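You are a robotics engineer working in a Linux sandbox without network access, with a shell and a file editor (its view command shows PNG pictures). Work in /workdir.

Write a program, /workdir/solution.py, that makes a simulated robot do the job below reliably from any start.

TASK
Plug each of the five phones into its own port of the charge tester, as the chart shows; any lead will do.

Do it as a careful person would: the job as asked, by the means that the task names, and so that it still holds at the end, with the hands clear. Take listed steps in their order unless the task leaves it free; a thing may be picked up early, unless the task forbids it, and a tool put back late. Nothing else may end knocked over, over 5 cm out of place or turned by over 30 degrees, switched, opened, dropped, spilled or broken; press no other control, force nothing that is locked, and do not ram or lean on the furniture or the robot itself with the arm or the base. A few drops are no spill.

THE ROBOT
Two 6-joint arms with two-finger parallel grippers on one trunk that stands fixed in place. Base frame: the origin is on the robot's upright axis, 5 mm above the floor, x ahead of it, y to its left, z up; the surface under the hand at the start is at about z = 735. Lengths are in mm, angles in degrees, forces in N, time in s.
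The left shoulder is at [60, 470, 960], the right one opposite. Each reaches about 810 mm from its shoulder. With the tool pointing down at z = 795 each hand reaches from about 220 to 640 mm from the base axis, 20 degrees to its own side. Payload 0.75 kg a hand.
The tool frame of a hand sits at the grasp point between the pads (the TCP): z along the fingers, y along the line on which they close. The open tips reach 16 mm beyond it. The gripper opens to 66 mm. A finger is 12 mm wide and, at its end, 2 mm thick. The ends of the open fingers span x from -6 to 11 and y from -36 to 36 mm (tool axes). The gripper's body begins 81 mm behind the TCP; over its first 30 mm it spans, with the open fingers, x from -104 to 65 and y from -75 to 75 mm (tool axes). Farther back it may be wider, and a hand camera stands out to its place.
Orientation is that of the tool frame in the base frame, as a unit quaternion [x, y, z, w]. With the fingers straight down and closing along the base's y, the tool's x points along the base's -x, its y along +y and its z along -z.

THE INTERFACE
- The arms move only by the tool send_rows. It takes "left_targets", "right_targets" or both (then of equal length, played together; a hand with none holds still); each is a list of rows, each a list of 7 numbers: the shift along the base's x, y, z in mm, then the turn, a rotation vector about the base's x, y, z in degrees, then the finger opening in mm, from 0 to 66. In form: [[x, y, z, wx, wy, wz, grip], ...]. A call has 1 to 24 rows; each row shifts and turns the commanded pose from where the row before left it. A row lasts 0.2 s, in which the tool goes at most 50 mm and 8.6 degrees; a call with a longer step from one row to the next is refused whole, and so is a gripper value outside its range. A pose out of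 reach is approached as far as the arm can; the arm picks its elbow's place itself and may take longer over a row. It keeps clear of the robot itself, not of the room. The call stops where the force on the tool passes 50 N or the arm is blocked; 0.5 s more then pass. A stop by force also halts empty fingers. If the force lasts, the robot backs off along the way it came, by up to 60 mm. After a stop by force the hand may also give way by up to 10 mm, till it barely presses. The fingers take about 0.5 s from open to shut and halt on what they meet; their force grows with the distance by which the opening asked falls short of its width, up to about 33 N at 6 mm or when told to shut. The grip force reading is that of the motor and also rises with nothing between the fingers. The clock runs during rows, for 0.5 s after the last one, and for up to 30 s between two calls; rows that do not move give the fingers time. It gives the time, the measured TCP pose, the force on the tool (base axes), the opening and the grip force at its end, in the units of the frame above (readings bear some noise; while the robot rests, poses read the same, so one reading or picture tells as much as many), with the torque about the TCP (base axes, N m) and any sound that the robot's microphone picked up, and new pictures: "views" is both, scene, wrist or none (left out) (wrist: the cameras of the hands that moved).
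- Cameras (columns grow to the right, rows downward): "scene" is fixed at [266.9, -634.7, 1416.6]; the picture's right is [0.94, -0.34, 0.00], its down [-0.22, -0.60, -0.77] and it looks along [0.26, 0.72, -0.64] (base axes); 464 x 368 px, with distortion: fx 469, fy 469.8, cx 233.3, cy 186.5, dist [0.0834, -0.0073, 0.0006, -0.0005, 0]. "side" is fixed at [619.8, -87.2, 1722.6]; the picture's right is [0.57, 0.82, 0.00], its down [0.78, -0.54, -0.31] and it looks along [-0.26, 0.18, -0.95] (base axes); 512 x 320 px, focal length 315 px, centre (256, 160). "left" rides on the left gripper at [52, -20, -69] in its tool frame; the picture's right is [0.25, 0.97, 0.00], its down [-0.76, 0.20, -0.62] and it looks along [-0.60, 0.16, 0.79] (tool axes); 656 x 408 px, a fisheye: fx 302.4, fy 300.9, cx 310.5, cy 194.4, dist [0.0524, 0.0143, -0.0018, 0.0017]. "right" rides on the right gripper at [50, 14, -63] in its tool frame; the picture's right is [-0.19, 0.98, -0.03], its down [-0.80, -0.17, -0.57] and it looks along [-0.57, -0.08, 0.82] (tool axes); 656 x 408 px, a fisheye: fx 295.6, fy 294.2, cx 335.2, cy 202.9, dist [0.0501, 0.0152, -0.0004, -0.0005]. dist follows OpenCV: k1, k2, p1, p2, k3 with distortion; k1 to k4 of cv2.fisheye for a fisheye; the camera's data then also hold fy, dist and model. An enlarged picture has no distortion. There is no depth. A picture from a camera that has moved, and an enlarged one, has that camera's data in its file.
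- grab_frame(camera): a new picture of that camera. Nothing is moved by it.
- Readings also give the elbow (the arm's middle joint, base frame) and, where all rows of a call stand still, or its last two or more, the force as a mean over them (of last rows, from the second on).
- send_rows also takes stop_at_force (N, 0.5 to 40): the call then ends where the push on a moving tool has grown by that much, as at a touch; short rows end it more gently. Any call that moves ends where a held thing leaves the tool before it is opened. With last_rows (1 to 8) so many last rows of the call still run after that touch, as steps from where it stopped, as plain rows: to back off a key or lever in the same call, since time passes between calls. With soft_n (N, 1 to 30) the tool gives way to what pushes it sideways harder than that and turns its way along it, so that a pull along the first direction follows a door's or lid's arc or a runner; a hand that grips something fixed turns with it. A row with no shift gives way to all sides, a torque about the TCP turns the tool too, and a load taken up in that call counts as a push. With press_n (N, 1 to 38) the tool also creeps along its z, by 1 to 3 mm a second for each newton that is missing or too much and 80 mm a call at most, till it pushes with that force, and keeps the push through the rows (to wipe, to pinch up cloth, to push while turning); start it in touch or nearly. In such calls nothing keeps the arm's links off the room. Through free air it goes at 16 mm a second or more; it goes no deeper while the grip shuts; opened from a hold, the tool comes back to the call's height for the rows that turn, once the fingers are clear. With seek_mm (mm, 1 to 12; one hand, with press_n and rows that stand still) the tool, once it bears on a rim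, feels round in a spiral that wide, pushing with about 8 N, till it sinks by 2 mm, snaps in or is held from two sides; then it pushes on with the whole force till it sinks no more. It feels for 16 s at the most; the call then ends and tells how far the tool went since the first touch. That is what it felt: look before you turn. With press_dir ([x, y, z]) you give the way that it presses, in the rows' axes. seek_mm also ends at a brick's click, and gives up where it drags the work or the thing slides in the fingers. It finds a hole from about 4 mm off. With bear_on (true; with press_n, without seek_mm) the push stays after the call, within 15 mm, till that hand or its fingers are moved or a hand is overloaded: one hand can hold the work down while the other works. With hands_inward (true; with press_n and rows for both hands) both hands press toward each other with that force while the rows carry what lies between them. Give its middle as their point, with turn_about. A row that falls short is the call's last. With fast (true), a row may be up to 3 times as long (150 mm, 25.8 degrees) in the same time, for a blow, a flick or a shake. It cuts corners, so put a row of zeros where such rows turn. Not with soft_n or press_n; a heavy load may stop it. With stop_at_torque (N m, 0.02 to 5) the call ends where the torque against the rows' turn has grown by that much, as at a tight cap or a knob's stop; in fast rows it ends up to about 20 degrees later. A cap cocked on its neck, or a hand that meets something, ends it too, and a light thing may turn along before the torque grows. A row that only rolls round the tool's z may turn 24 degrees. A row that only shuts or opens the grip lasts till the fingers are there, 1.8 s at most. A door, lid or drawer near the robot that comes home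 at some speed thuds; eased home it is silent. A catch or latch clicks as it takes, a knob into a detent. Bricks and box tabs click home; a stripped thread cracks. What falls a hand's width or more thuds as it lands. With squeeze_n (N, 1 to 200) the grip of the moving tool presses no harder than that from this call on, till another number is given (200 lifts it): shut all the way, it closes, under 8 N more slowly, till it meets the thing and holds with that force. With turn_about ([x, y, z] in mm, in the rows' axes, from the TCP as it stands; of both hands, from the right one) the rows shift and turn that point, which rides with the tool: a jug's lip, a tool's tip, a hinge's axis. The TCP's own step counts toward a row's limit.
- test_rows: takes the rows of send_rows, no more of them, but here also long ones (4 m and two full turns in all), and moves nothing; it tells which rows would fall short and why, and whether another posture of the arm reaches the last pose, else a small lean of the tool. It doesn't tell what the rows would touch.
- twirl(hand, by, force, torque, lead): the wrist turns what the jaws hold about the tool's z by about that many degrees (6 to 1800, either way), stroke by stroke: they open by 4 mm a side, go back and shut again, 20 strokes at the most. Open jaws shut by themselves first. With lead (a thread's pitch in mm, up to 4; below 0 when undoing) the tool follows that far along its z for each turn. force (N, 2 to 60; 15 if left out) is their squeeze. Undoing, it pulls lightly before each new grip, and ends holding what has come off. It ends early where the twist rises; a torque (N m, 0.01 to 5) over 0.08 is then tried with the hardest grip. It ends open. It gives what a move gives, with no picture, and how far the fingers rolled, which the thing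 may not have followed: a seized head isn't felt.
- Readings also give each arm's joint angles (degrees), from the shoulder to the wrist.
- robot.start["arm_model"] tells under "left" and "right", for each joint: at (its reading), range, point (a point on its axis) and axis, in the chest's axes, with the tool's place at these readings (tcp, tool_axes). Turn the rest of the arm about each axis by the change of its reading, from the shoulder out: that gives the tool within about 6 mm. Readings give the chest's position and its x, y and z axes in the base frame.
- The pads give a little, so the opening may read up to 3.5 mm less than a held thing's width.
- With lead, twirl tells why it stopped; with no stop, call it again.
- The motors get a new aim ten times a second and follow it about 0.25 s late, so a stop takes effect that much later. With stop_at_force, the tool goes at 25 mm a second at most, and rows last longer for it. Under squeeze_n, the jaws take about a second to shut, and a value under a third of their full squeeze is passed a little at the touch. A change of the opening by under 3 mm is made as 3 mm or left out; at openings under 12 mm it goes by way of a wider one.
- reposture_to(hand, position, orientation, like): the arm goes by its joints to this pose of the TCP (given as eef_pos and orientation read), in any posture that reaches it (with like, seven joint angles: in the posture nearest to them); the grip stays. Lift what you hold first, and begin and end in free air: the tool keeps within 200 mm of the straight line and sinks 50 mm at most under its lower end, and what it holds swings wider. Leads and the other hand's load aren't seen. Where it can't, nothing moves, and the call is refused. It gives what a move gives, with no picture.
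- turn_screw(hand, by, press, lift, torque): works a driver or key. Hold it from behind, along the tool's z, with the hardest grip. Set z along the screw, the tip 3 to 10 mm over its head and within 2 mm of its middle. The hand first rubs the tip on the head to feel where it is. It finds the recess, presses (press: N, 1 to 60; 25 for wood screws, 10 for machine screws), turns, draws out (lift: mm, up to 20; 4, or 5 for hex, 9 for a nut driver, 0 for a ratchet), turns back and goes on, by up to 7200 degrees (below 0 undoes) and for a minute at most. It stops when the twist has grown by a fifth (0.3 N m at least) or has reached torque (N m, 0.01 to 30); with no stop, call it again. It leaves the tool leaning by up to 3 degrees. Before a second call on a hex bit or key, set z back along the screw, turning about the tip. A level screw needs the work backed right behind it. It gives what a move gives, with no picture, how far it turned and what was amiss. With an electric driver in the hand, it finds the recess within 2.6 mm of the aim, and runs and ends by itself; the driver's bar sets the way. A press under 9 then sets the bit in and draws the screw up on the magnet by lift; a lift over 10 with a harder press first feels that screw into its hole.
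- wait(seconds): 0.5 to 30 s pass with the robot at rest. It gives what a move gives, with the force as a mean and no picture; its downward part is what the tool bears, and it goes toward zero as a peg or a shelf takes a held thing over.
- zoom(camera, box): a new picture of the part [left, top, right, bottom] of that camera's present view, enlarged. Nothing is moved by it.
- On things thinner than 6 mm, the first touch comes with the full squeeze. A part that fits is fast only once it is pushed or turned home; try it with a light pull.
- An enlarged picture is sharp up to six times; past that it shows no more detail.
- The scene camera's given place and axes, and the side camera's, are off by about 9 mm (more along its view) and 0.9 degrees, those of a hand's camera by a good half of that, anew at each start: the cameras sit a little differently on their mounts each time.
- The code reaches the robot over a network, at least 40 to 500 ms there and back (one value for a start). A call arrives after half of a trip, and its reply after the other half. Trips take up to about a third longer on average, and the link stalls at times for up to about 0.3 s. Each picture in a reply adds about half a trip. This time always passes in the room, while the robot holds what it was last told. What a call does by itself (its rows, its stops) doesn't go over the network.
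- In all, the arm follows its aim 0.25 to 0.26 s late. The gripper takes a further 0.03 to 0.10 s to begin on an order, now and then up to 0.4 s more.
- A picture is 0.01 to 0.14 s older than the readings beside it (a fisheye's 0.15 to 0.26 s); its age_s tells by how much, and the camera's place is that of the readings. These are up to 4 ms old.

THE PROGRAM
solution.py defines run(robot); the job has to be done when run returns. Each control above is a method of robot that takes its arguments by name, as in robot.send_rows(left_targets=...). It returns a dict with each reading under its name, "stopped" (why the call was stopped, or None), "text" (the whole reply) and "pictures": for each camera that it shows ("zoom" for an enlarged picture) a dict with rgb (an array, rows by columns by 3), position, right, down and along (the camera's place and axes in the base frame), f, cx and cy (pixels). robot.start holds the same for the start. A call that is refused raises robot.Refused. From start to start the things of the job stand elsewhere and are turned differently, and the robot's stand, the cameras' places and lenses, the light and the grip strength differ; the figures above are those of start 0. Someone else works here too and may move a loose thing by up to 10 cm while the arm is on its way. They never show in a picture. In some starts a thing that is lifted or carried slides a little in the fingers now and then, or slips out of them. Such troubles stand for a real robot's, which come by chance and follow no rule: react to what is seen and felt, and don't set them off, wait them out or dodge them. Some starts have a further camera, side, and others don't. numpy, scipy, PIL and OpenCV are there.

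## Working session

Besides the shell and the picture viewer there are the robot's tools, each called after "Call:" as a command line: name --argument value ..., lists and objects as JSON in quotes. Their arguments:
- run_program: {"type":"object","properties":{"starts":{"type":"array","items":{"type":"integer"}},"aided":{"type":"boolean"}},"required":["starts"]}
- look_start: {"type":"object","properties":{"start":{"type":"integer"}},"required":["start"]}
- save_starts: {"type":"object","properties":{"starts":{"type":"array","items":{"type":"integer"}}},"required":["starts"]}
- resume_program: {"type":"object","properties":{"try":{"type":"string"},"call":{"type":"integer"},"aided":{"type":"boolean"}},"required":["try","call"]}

Start 0 reads:
t: 0.0
left_eef_pos: [370.0, 191.5, 1029.2]
left_orientation: [0.002, 1.0, 0.005, -0.007]
left_contact_force: [0.2, -0.2, -0.4]
left_wrist_torque: [-0.02, 0.0, -0.01]
left_gripper_width: 65.9
left_grasp_force: 0.1
left_joint angles: [41.8, 12.0, 0.0, 80.4, 0.2, 88.7, 41.6]
left_elbow: [150.1, 390.1, 1240.9]
right_eef_pos: [338.9, -95.2, 1012.7]
right_orientation: [-0.002, 1.0, -0.007, -0.004]
right_contact_force: [-1.2, 0.5, 0.6]
right_wrist_torque: [-0.01, -0.01, -0.01]
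right_gripper_width: 65.9
right_grasp_force: 0.1
right_joint angles: [53.3, 22.7, 0.0, 67.6, 0.0, 90.7, 53.1]
right_elbow: [162.0, -333.0, 1213.9]
chest position: [0.2, 0.2, 960.1]
chest axes: [[1.0, -0.0005, 0.0], [0.0005, 1.0, 0.0], [0.0, 0.0, 1.0]]
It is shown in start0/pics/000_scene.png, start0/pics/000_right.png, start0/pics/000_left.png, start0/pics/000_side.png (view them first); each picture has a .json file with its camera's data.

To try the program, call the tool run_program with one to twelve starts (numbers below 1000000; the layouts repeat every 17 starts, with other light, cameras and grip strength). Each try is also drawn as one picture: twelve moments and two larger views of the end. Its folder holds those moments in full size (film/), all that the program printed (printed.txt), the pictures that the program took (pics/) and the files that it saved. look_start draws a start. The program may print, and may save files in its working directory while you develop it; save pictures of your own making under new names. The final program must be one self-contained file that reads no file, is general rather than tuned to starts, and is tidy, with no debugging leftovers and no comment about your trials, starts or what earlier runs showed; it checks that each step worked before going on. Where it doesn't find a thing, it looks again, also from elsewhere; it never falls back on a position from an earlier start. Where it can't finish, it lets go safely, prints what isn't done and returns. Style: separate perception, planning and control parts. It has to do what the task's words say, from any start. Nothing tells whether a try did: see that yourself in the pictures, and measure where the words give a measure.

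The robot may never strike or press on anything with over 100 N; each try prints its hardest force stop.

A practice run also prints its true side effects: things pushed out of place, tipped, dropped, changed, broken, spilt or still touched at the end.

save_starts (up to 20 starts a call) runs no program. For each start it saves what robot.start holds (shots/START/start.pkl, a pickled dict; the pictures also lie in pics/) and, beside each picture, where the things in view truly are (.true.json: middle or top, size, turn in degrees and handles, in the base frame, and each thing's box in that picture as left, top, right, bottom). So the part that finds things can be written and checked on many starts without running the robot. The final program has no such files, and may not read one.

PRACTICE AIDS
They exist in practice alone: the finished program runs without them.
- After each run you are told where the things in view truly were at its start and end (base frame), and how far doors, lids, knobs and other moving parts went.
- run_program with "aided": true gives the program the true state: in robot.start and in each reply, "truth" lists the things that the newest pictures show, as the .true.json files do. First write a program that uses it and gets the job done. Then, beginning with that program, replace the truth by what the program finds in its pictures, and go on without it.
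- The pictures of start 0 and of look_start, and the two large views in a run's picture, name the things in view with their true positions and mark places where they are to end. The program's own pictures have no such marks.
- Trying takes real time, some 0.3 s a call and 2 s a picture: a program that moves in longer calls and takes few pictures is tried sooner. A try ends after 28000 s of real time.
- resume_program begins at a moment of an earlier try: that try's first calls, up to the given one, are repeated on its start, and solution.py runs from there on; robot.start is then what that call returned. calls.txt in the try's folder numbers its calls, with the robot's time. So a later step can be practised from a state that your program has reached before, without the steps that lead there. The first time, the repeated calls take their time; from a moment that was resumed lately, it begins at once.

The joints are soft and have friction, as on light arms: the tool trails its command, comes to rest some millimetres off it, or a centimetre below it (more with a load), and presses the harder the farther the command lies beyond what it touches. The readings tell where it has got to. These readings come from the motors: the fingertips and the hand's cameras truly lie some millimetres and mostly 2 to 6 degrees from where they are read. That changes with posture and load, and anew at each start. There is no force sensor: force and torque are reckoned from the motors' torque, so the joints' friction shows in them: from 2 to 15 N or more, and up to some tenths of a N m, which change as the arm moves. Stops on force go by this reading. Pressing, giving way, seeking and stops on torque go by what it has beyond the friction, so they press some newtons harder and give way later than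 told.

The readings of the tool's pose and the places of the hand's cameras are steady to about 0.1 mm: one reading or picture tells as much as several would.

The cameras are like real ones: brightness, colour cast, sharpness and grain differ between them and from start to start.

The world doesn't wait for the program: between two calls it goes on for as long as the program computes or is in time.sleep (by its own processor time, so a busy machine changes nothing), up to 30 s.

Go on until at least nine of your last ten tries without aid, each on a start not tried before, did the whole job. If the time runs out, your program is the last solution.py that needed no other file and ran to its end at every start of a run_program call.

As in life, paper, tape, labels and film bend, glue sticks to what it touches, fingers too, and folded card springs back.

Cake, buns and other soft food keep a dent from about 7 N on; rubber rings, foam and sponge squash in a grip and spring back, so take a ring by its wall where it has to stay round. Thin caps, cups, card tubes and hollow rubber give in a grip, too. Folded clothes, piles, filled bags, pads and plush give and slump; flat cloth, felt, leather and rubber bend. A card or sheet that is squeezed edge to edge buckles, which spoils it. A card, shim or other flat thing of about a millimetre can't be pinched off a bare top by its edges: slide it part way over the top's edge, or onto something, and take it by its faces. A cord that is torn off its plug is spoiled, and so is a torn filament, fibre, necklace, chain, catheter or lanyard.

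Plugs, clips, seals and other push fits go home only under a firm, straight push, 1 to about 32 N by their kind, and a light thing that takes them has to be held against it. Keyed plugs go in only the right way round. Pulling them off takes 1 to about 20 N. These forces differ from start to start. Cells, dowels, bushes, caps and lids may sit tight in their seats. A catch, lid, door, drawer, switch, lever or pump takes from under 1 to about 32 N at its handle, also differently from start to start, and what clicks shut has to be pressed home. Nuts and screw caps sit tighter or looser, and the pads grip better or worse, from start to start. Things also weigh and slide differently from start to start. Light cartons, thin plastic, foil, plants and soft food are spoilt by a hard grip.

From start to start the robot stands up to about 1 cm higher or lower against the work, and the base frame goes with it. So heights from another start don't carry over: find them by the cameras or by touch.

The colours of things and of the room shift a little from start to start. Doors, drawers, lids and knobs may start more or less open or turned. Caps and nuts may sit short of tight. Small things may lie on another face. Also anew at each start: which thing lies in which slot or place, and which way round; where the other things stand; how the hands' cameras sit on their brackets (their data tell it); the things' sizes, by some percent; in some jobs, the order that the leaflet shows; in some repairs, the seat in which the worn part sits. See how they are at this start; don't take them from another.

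```bash
cd /workdir && ls -laR . | head -50 && for f in start0/pics/*.json; do echo $f; cat $f; echo; done; nproc; free -g; python3 -c "import cv2, numpy, scipy; print(cv2.__version__, numpy.__version__, scipy.__version__)"; pip list 2>/dev/null
```

```text
.:
total 16
drwxr-xr-x  4 agent agent 4096 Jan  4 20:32 .
drwxr-xr-x 22 root  root  4096 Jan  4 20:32 ..
drwxr-xr-x  2 agent agent 4096 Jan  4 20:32 pics
drwxr-xr-x  3 agent agent 4096 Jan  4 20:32 start0

./pics:
total 8
drwxr-xr-x 2 agent agent 4096 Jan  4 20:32 .
drwxr-xr-x 4 agent agent 4096 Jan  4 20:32 ..

./start0:
total 12
drwxr-xr-x 3 agent agent 4096 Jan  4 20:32 .
drwxr-xr-x 4 agent agent 4096 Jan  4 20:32 ..
drwxr-xr-x 2 agent agent 4096 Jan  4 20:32 pics

./start0/pics:
total 1392
drwxr-xr-x 2 agent agent   4096 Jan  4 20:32 .
drwxr-xr-x 3 agent agent   4096 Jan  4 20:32 ..
-rw-r--r-- 1 agent agent    271 Jan  1  1970 000_left.json
-rw-r--r-- 1 agent agent 426363 Jan  1  1970 000_left.png
-rw-r--r-- 1 agent agent    273 Jan  1  1970 000_right.json
-rw-r--r-- 1 agent agent 367814 Jan  1  1970 000_right.png
-rw-r--r-- 1 agent agent    276 Jan  1  1970 000_scene.json
-rw-r--r-- 1 agent agent 300308 Jan  1  1970 000_scene.png
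-rw-r--r-- 1 agent agent    194 Jan  1  1970 000_side.json
-rw-r--r-- 1 agent agent 298451 Jan  1  1970 000_side.png
start0/pics/000_left.json
{"position": [318.0, 171.1, 1098.8], "right": [-0.2484, 0.9685, 0.0132], "down": [0.7687, 0.1889, 0.611], "along": [0.5894, 0.1619, -0.7915], "f": 302.4, "cx": 310.5, "cy": 194.4, "fy": 300.9, "dist": [0.0524, 0.0143, -0.0018, 0.0017], "model": "fisheye", "age_s": 0.172}
start0/pics/000_right.json
{"position": [289.2, -79.0, 1075.7], "right": [0.1862, 0.9823, 0.0173], "down": [0.806, -0.1628, 0.5691], "along": [0.5619, -0.0921, -0.8221], "f": 295.6, "cx": 335.2, "cy": 202.9, "fy": 294.2, "dist": [0.0501, 0.0152, -0.0004, -0.0005], "model": "fisheye", "age_s": 0.185}
start0/pics/000_scene.json
{"position": [266.9, -634.7, 1416.6], "right": [0.9413, -0.3376, 0.0], "down": [-0.2155, -0.6008, -0.7698], "along": [0.2599, 0.7246, -0.6383], "f": 469.0, "cx": 233.3, "cy": 186.5, "fy": 469.8, "dist": [0.0834, -0.0073, 0.0006, -0.0005, 0], "model": "radial", "age_s": 0.106}
start0/pics/000_side.json
{"position": [619.8, -87.2, 1722.6], "right": [0.5672, 0.8236, 0.0], "down": [0.783, -0.5392, -0.3101], "along": [-0.2554, 0.1759, -0.9507], "f": 314.6, "cx": 256.0, "cy": 160.0, "age_s": 0.103}
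2
               total        used        free      shared  buff/cache   available
Mem:               3           0           3           0           0           3
Swap:              0           0           0
4.12.0 2.3.5 1.16.1
```

View /workdir/start0/pics/000_scene.png

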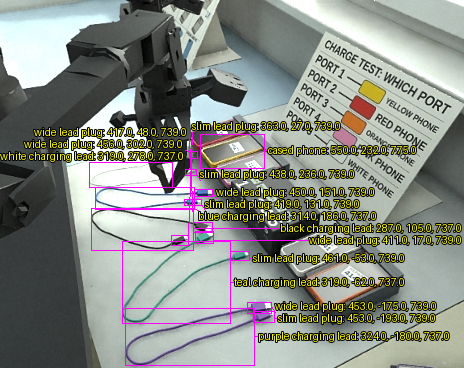

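View /workdir/start0/pics/000_right.png

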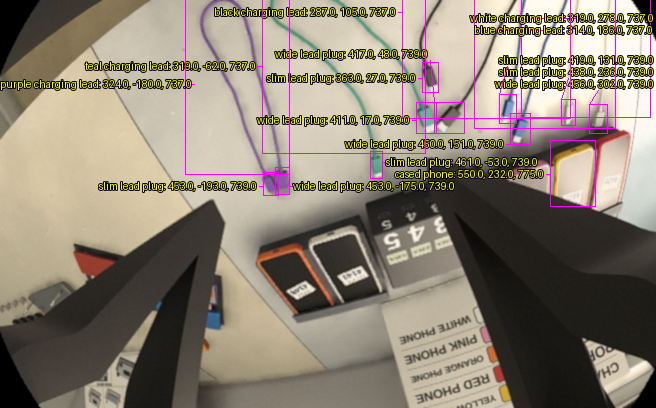

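View /workdir/start0/pics/000_left.png

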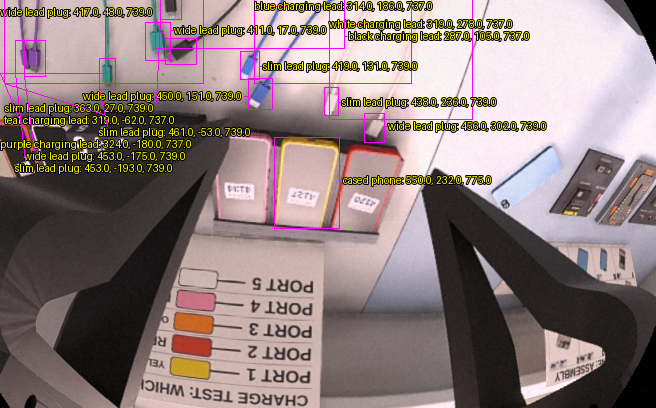

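View /workdir/start0/pics/000_side.png

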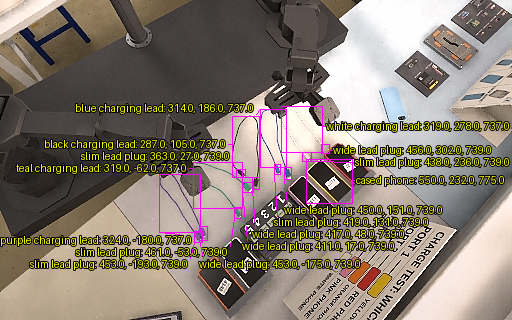

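Call:
save_starts --starts '[0,1,2,3,4,5,6,7,8,9,10,11,12,13,14,15,16]'

```text
shots/0: start.pkl, pics/000_scene.true.json, pics/000_right.true.json, pics/000_left.true.json, pics/000_side.true.json
shots/1: start.pkl, pics/000_scene.true.json, pics/000_right.true.json, pics/000_left.true.json, pics/000_side.true.json
shots/2: start.pkl, pics/000_scene.true.json, pics/000_right.true.json, pics/000_left.true.json, pics/000_side.true.json
shots/3: start.pkl, pics/000_scene.true.json, pics/000_right.true.json, pics/000_left.true.json, pics/000_side.true.json
shots/4: start.pkl, pics/000_scene.true.json, pics/000_right.true.json, pics/000_left.true.json, pics/000_side.true.json
shots/5: start.pkl, pics/000_scene.true.json, pics/000_right.true.json, pics/000_left.true.json, pics/000_side.true.json
shots/6: start.pkl, pics/000_scene.true.json, pics/000_right.true.json, pics/000_left.true.json, pics/000_side.true.json
shots/7: start.pkl, pics/000_scene.true.json, pics/000_right.true.json, pics/000_left.true.json, pics/000_side.true.json
shots/8: start.pkl, pics/000_scene.true.json, pics/000_right.true.json, pics/000_left.true.json, pics/000_side.true.json
shots/9: start.pkl, pics/000_scene.true.json, pics/000_right.true.json, pics/000_left.true.json, pics/000_side.true.json
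shots/10: start.pkl, pics/000_scene.true.json, pics/000_right.true.json, pics/000_left.true.json, pics/000_side.true.json
shots/11: start.pkl, pics/000_scene.true.json, pics/000_right.true.json, pics/000_left.true.json, pics/000_side.true.json
shots/12: start.pkl, pics/000_scene.true.json, pics/000_right.true.json, pics/000_left.true.json, pics/000_side.true.json
shots/13: start.pkl, pics/000_scene.true.json, pics/000_right.true.json, pics/000_left.true.json, pics/000_side.true.json
shots/14: start.pkl, pics/000_scene.true.json, pics/000_right.true.json, pics/000_left.true.json, pics/000_side.true.json
shots/15: start.pkl, pics/000_scene.true.json, pics/000_right.true.json, pics/000_left.true.json, pics/000_side.true.json
shots/16: start.pkl, pics/000_scene.true.json, pics/000_right.true.json, pics/000_left.true.json, pics/000_side.true.json
```

```bash
cd /workdir && ls -R shots/0; cat shots/0/pics/000_side.true.json; echo; cat shots/0/pics/000_right.true.json; echo; python3 -c "
import pickle
d=pickle.load(open('shots/0/start.pkl','rb'))
for k,v in d.items():
    if k=='pictures':
        for c,p in v.items(): print(c,{a:(b.shape if a=='rgb' else b) for a,b in p.items()})
    else: print(k,':',v)
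"
```

```text
shots/0:
pics
start.pkl

shots/0/pics:
000_left.json
000_left.png
000_left.true.json
000_right.json
000_right.png
000_right.true.json
000_scene.json
000_scene.png
000_scene.true.json
000_side.json
000_side.png
000_side.true.json
{"time_s": 0.0, "things": [{"name": "white charging lead", "centre": [319.0, 278.0, 737.0], "corners": [[437.0, 303.0, 739.0], [225.0, 300.0, 737.0], [224.0, 274.0, 737.0], [421.0, 236.0, 739.0]], "top_z": 739.0, "box": [281, 106, 322, 152]}, {"name": "wide lead plug", "centre": [456.0, 302.0, 739.0], "size": [16.0, 9.0, 41.0], "yaw": -94.0, "tilt": 90, "foot_top_z": [735.0, 744.0], "box": [321, 144, 329, 153]}, {"name": "slim lead plug", "centre": [438.0, 236.0, 739.0], "size": [12.0, 8.0, 36.0], "yaw": -87.0, "tilt": 90, "foot_top_z": [735.0, 743.0], "box": [302, 152, 311, 161]}, {"name": "blue charging lead", "centre": [314.0, 186.0, 737.0], "corners": [[432.0, 157.0, 739.0], [243.0, 245.0, 737.0], [225.0, 212.0, 737.0], [402.0, 136.0, 739.0]], "top_z": 739.0, "box": [260, 109, 286, 167]}, {"name": "wide lead plug", "centre": [450.0, 151.0, 739.0], "size": [16.0, 9.0, 41.0], "yaw": -108.0, "tilt": 90, "foot_top_z": [735.0, 744.0], "box": [284, 167, 291, 179]}, {"name": "slim lead plug", "centre": [419.0, 131.0, 739.0], "size": [12.0, 8.0, 36.0], "yaw": -105.0, "tilt": 90, "foot_top_z": [735.0, 743.0], "box": [274, 164, 280, 174]}, {"name": "black charging lead", "centre": [287.0, 105.0, 737.0], "corners": [[404.0, 62.0, 739.0], [226.0, 176.0, 737.0], [208.0, 151.0, 737.0], [341.0, 23.0, 739.0]], "top_z": 739.0, "box": [232, 116, 259, 177]}, {"name": "wide lead plug", "centre": [417.0, 48.0, 739.0], "size": [16.0, 9.0, 41.0], "yaw": -138.0, "tilt": 90, "foot_top_z": [735.0, 744.0], "box": [252, 177, 259, 189]}, {"name": "slim lead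 plug", "centre": [363.0, 27.0, 739.0], "size": [12.0, 8.0, 36.0], "yaw": -78.0, "tilt": 90, "foot_top_z": [735.0, 743.0], "box": [236, 169, 245, 177]}, {"name": "teal charging lead", "centre": [319.0, -62.0, 737.0], "corners": [[444.0, -53.0, 739.0], [392.0, 13.0, 739.0], [233.0, -94.0, 737.0], [249.0, -125.0, 737.0]], "top_z": 739.0, "box": [193, 162, 242, 208]}, {"name": "wide lead plug", "centre": [411.0, 17.0, 739.0], "size": [16.0, 9.0, 41.0], "yaw": -76.0, "tilt": 90, "foot_top_z": [735.0, 744.0], "box": [242, 182, 253, 192]}, {"name": "slim lead plug", "centre": [461.0, -53.0, 739.0], "size": [12.0, 8.0, 36.0], "yaw": -90.0, "tilt": 90, "foot_top_z": [735.0, 743.0], "box": [234, 207, 241, 218]}, {"name": "purple charging lead", "centre": [324.0, -180.0, 737.0], "corners": [[434.0, -172.0, 739.0], [229.0, -167.0, 737.0], [233.0, -199.0, 737.0], [436.0, -194.0, 739.0]], "top_z": 739.0, "box": [159, 174, 200, 232]}, {"name": "wide lead plug", "centre": [453.0, -175.0, 739.0], "size": [16.0, 9.0, 41.0], "yaw": -100.0, "tilt": 90, "foot_top_z": [735.0, 744.0], "box": [199, 226, 207, 240]}, {"name": "slim lead plug", "centre": [453.0, -193.0, 739.0], "size": [12.0, 8.0, 36.0], "yaw": -86.0, "tilt": 90, "foot_top_z": [735.0, 743.0], "box": [194, 231, 202, 242]}, {"name": "cased phone", "centre": [550.0, 232.0, 775.0], "size": [68.0, 140.0, 13.0], "yaw": -82.0, "tilt": 0, "foot_top_z": [768.0, 781.0], "box": [306, 159, 352, 203]}]}
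{"time_s": 0.0, "things": [{"name": "white charging lead", "centre": [319.0, 278.0, 737.0], "corners": [[437.0, 303.0, 739.0], [225.0, 300.0, 737.0], [224.0, 274.0, 737.0], [421.0, 236.0, 739.0]], "top_z": 739.0, "box": [521, -79, 650, 117]}, {"name": "wide lead plug", "centre": [456.0, 302.0, 739.0], "size": [16.0, 9.0, 41.0], "yaw": -94.0, "tilt": 90, "foot_top_z": [735.0, 744.0], "box": [589, 104, 607, 133]}, {"name": "slim lead plug", "centre": [438.0, 236.0, 739.0], "size": [12.0, 8.0, 36.0], "yaw": -87.0, "tilt": 90, "foot_top_z": [735.0, 743.0], "box": [561, 99, 575, 125]}, {"name": "blue charging lead", "centre": [314.0, 186.0, 737.0], "corners": [[432.0, 157.0, 739.0], [243.0, 245.0, 737.0], [225.0, 212.0, 737.0], [402.0, 136.0, 739.0]], "top_z": 739.0, "box": [474, -75, 615, 128]}, {"name": "wide lead plug", "centre": [450.0, 151.0, 739.0], "size": [16.0, 9.0, 41.0], "yaw": -108.0, "tilt": 90, "foot_top_z": [735.0, 744.0], "box": [510, 113, 530, 144]}, {"name": "slim lead plug", "centre": [419.0, 131.0, 739.0], "size": [12.0, 8.0, 36.0], "yaw": -105.0, "tilt": 90, "foot_top_z": [735.0, 743.0], "box": [499, 94, 516, 123]}, {"name": "black charging lead", "centre": [287.0, 105.0, 737.0], "corners": [[404.0, 62.0, 739.0], [226.0, 176.0, 737.0], [208.0, 151.0, 737.0], [341.0, 23.0, 739.0]], "top_z": 739.0, "box": [402, -88, 570, 118]}, {"name": "wide lead plug", "centre": [417.0, 48.0, 739.0], "size": [16.0, 9.0, 41.0], "yaw": -138.0, "tilt": 90, "foot_top_z": [735.0, 744.0], "box": [434, 102, 464, 133]}, {"name": "slim lead plug", "centre": [363.0, 27.0, 739.0], "size": [12.0, 8.0, 36.0], "yaw": -78.0, "tilt": 90, "foot_top_z": [735.0, 743.0], "box": [422, 62, 438, 92]}, {"name": "teal charging lead", "centre": [319.0, -62.0, 737.0], "corners": [[444.0, -53.0, 739.0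], [392.0, 13.0, 739.0], [233.0, -94.0, 737.0], [249.0, -125.0, 737.0]], "top_z": 739.0, "box": [262, -17, 425, 153]}, {"name": "wide lead plug", "centre": [411.0, 17.0, 739.0], "size": [16.0, 9.0, 41.0], "yaw": -76.0, "tilt": 90, "foot_top_z": [735.0, 744.0], "box": [416, 102, 436, 133]}, {"name": "slim lead plug", "centre": [461.0, -53.0, 739.0], "size": [12.0, 8.0, 36.0], "yaw": -90.0, "tilt": 90, "foot_top_z": [735.0, 743.0], "box": [370, 151, 382, 178]}, {"name": "purple charging lead", "centre": [324.0, -180.0, 737.0], "corners": [[434.0, -172.0, 739.0], [229.0, -167.0, 737.0], [233.0, -199.0, 737.0], [436.0, -194.0, 739.0]], "top_z": 739.0, "box": [185, -9, 289, 174]}, {"name": "wide lead plug", "centre": [453.0, -175.0, 739.0], "size": [16.0, 9.0, 41.0], "yaw": -100.0, "tilt": 90, "foot_top_z": [735.0, 744.0], "box": [275, 167, 289, 194]}, {"name": "slim lead plug", "centre": [453.0, -193.0, 739.0], "size": [12.0, 8.0, 36.0], "yaw": -86.0, "tilt": 90, "foot_top_z": [735.0, 743.0], "box": [263, 172, 278, 195]}, {"name": "cased phone", "centre": [550.0, 232.0, 775.0], "size": [68.0, 140.0, 13.0], "yaw": -82.0, "tilt": 0, "foot_top_z": [768.0, 781.0], "box": [550, 140, 595, 206]}]}
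stopped : None
text : t: 0.0
left_eef_pos: [370.0, 191.5, 1029.2]
left_orientation: [0.002, 1.0, 0.005, -0.007]
left_contact_force: [0.2, -0.2, -0.4]
left_wrist_torque: [-0.02, 0.0, -0.01]
left_gripper_width: 65.9
left_grasp_force: 0.1
left_joint angles: [41.8, 12.0, 0.0, 80.4, 0.2, 88.7, 41.6]
left_elbow: [150.1, 390.1, 1240.9]
right_eef_pos: [338.9, -95.2, 1012.7]
right_orientation: [-0.002, 1.0, -0.007, -0.004]
right_contact_force: [-1.2, 0.5, 0.6]
right_wrist_torque: [-0.01, -0.01, -0.01]
right_gripper_width: 65.9
right_grasp_force: 0.1
right_joint angles: [53.3, 22.7, 0.0, 67.6, 0.0, 90.7, 53.1]
right_elbow: [162.0, -333.0, 1213.9]
chest position: [0.2, 0.2, 960.1]
chest axes: [[1.0, -0.0005, 0.0], [0.0005, 1.0, 0.0], [0.0, 0.0, 1.0]]
t : 0.0
left_eef_pos : [370.0, 191.5, 1029.2]
left_orientation : [0.002, 1.0, 0.005, -0.007]
left_contact_force : [0.2, -0.2, -0.4]
left_wrist_torque : [-0.02, 0.0, -0.01]
left_gripper_width : 65.9
left_grasp_force : 0.1
left_joint angles : [41.8, 12.0, 0.0, 80.4, 0.2, 88.7, 41.6]
left_elbow : [150.1, 390.1, 1240.9]
right_eef_pos : [338.9, -95.2, 1012.7]
right_orientation : [-0.002, 1.0, -0.007, -0.004]
right_contact_force : [-1.2, 0.5, 0.6]
right_wrist_torque : [-0.01, -0.01, -0.01]
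right_gripper_width : 65.9
right_grasp_force : 0.1
right_joint angles : [53.3, 22.7, 0.0, 67.6, 0.0, 90.7, 53.1]
right_elbow : [162.0, -333.0, 1213.9]
chest position : [0.2, 0.2, 960.1]
chest axes : [[1.0, -0.0005, 0.0], [0.0005, 1.0, 0.0], [0.0, 0.0, 1.0]]
scene {'position': array([ 266.9, -634.7, 1416.6]), 'right': array([ 0.9413, -0.3376,  0.    ]), 'down': array([-0.2155, -0.6008, -0.7698]), 'along': array([ 0.2599,  0.7246, -0.6383]), 'f': 469.0, 'cx': 233.3, 'cy': 186.5, 'fy': 469.8, 'dist': array([ 0.0834, -0.0073,  0.0006, -0.0005,  0.    ]), 'model': 'radial', 'age_s': 0.106, 'rgb': (368, 464, 3)}
right {'position': array([ 289.2,  -79. , 1075.7]), 'right': array([0.1862, 0.9823, 0.0173]), 'down': array([ 0.806 , -0.1628,  0.5691]), 'along': array([ 0.5619, -0.0921, -0.8221]), 'f': 295.6, 'cx': 335.2, 'cy': 202.9, 'fy': 294.2, 'dist': array([ 0.0501,  0.0152, -0.0004, -0.0005]), 'model': 'fisheye', 'age_s': 0.185, 'rgb': (408, 656, 3)}
left {'position': array([ 318. ,  171.1, 1098.8]), 'right': array([-0.2484,  0.9685,  0.0132]), 'down': array([0.7687, 0.1889, 0.611 ]), 'along': array([ 0.5894,  0.1619, -0.7915]), 'f': 302.4, 'cx': 310.5, 'cy': 194.4, 'fy': 300.9, 'dist': array([ 0.0524,  0.0143, -0.0018,  0.0017]), 'model': 'fisheye', 'age_s': 0.172, 'rgb': (408, 656, 3)}
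side {'position': array([ 619.8,  -87.2, 1722.6]), 'right': array([0.5672, 0.8236, 0.    ]), 'down': array([ 0.783 , -0.5392, -0.3101]), 'along': array([-0.2554,  0.1759, -0.9507]), 'f': 314.6, 'cx': 256.0, 'cy': 160.0, 'age_s': 0.103, 'rgb': (320, 512, 3)}
arm_model : {'left': {'at': [41.85, 11.97, 0.0, 80.37, 0.16, 88.7, 41.58], 'range': [[-175.0, 175.0], [-104.0, 70.0], [0.0, 0.0], [2.0, 178.0], [-175.0, 175.0], [-105.0, 126.0], [-175.0, 175.0]], 'point': [[60.0, 470.0, -48.1], [60.0, 470.0, 0.0], [60.0, 470.0, 0.0], [149.7, 389.6, 281.1], [298.6, 256.3, 273.0], [373.0, 189.6, 268.9], [371.4, 190.7, 164.2]], 'axis': [[0.0, 0.0, -1.0], [0.6672, 0.7449, 0.0], [0.0, 0.0, 0.0], [0.6672, 0.7449, 0.0], [-0.7443, 0.6666, 0.0408], [0.6671, 0.745, -0.0027], [0.0154, -0.0101, 0.9998]], 'slides': [False, False, False, False, False, False, False], 'tcp': [370.0, 191.7, 69.2], 'tool_axes': [[-0.9999, 0.0037, 0.0146], [0.0038, 0.9999, 0.0101], [-0.0146, 0.0101, -0.9998]]}, 'right': {'at': [53.35, 22.69, 0.0, 67.59, 0.0, 90.68, 53.08], 'range': [[-175.0, 175.0], [-104.0, 70.0], [0.0, 0.0], [2.0, 178.0], [-175.0, 175.0], [-105.0, 126.0], [-175.0, 175.0]], 'point': [[60.0, -470.0, -48.0], [60.0, -470.0, 0.0], [60.0, -470.0, 0.0], [161.9, -333.1, 253.8], [281.3, -172.6, 252.8], [341.0, -92.4, 252.3], [339.9, -93.8, 147.6]], 'axis': [[0.0, 0.0, 1.0], [-0.8023, 0.5969, 0.0], [0.0, 0.0, 0.0], [-0.8023, 0.5969, 0.0], [0.5969, 0.8023, -0.0049], [-0.8023, 0.5969, 0.0001], [-0.0101, -0.0135, -0.9999]], 'slides': [False, False, False, False, False, False, False], 'tcp': [339.0, -95.1, 52.6], 'tool_axes': [[-0.9999, -0.0038, 0.0094], [-0.0039, 0.9999, -0.0134], [-0.0093, -0.0135, -0.9999]]}}
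```

```bash
cd /workdir && mkdir -p tmp && python3 -c "
import pickle, numpy as np, cv2
ims={}
for s in range(17):
    d=pickle.load(open(f'shots/{s}/start.pkl','rb'))
    print(s, list(d['pictures']), d['left_eef_pos'], d['right_eef_pos'], [ (c,p['rgb'].shape[:2], round(p['f'])) for c,p in d['pictures'].items()], d['pictures']['scene']['position'])
    ims[s]=d['pictures']
for k,(a,b) in enumerate([(0,6),(6,12),(12,17)]):
    t=[cv2.resize(ims[s]['scene']['rgb'],(696,552),interpolation=cv2.INTER_CUBIC) for s in range(a,b)]
    while len(t)<6: t.append(t[0]*0)
    cv2.imwrite(f'tmp/scene{k}.png',np.vstack([np.hstack(t[:3]),np.hstack(t[3:])])[:,:,::-1])
"

```

```text
0 ['scene', 'right', 'left', 'side'] [370.0, 191.5, 1029.2] [338.9, -95.2, 1012.7] [('scene', (368, 464), 469), ('right', (408, 656), 296), ('left', (408, 656), 302), ('side', (320, 512), 315)] [ 266.9 -634.7 1416.6]
1 ['scene', 'right', 'left', 'side'] [343.7, 77.2, 982.3] [359.9, -210.6, 1036.2] [('scene', (368, 464), 434), ('right', (408, 656), 290), ('left', (408, 656), 291), ('side', (320, 512), 437)] [ 195.   782.2 1109.9]
2 ['scene', 'right', 'left', 'side'] [376.7, 229.9, 1030.3] [348.7, -51.3, 988.8] [('scene', (368, 464), 376), ('right', (408, 656), 267), ('left', (408, 656), 273), ('side', (320, 512), 440)] [ 268.6  868.6 1226.2]
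3 ['scene', 'right', 'left', 'side'] [318.1, 153.1, 1047.6] [272.8, -93.4, 1061.7] [('scene', (368, 464), 468), ('right', (408, 656), 296), ('left', (408, 656), 289), ('side', (320, 512), 440)] [  98.1  731.8 1428.4]
4 ['scene', 'right', 'left', 'side'] [340.7, 241.8, 1026.0] [334.9, -106.7, 982.2] [('scene', (368, 464), 494), ('right', (408, 656), 270), ('left', (408, 656), 287), ('side', (320, 512), 433)] [  98.4  717.1 1376. ]
5 ['scene', 'right', 'left', 'side'] [300.6, 186.7, 1096.7] [338.8, -95.7, 981.1] [('scene', (368, 464), 410), ('right', (408, 656), 294), ('left', (408, 656), 292), ('side', (320, 512), 377)] [ 414.9  837.2 1094.7]
6 ['scene', 'right', 'left', 'side'] [269.1, 104.3, 1061.6] [364.1, -202.9, 1013.5] [('scene', (368, 464), 504), ('right', (408, 656), 312), ('left', (408, 656), 278), ('side', (320, 512), 370)] [  36.1 1078.7 1173.5]
7 ['scene', 'right', 'left', 'side'] [341.5, 288.5, 1095.4] [352.2, -8.5, 982.4] [('scene', (368, 464), 499), ('right', (408, 656), 290), ('left', (408, 656), 273), ('side', (320, 512), 439)] [  29.1  734.6 1414.5]
8 ['scene', 'right', 'left', 'side'] [411.4, 424.6, 1099.9] [287.7, 19.1, 1010.5] [('scene', (368, 464), 458), ('right', (408, 656), 281), ('left', (408, 656), 298), ('side', (320, 512), 321)] [ 120.2  948.6 1091.1]
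9 ['scene', 'right', 'left', 'side'] [331.8, 121.1, 1035.2] [385.7, -156.4, 977.3] [('scene', (368, 464), 375), ('right', (408, 656), 265), ('left', (408, 656), 311), ('side', (320, 512), 440)] [ 348.9  746.  1246.7]
10 ['scene', 'right', 'left', 'side'] [286.4, 29.1, 1049.2] [349.3, -356.3, 1081.4] [('scene', (368, 464), 430), ('right', (408, 656), 296), ('left', (408, 656), 282), ('side', (320, 512), 344)] [ 382.7  691.  1241.4]
11 ['scene', 'right', 'left', 'side'] [288.1, 8.4, 1055.0] [377.8, -273.2, 1081.8] [('scene', (368, 464), 394), ('right', (408, 656), 282), ('left', (408, 656), 284), ('side', (320, 512), 378)] [ 392.9  651.  1255. ]
12 ['scene', 'right', 'left', 'side'] [281.2, 64.3, 1062.0] [397.7, -336.7, 1074.2] [('scene', (368, 464), 482), ('right', (408, 656), 281), ('left', (408, 656), 297), ('side', (320, 512), 308)] [  74.5  625.8 1139. ]
13 ['scene', 'right', 'left', 'side'] [351.6, 385.2, 1105.3] [288.0, 8.9, 1010.7] [('scene', (368, 464), 499), ('right', (408, 656), 278), ('left', (408, 656), 269), ('side', (320, 512), 359)] [  -5.9  899.  1192.8]
14 ['scene', 'right', 'left', 'side'] [326.4, 136.0, 1059.8] [321.5, -145.8, 1040.2] [('scene', (368, 464), 399), ('right', (408, 656), 271), ('left', (408, 656), 284), ('side', (320, 512), 440)] [  -4.2 -711.6 1193. ]
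15 ['scene', 'right', 'left', 'side'] [319.6, 322.5, 1017.3] [352.3, -0.5, 970.5] [('scene', (368, 464), 515), ('right', (408, 656), 281), ('left', (408, 656), 289), ('side', (320, 512), 440)] [  18.3  876.8 1123.6]
16 ['scene', 'right', 'left', 'side'] [327.5, 132.3, 1048.3] [310.0, -169.1, 1102.6] [('scene', (368, 464), 494), ('right', (408, 656), 266), ('left', (408, 656), 286), ('side', (320, 512), 289)] [ 185.3 1150.5 1152.3]
```

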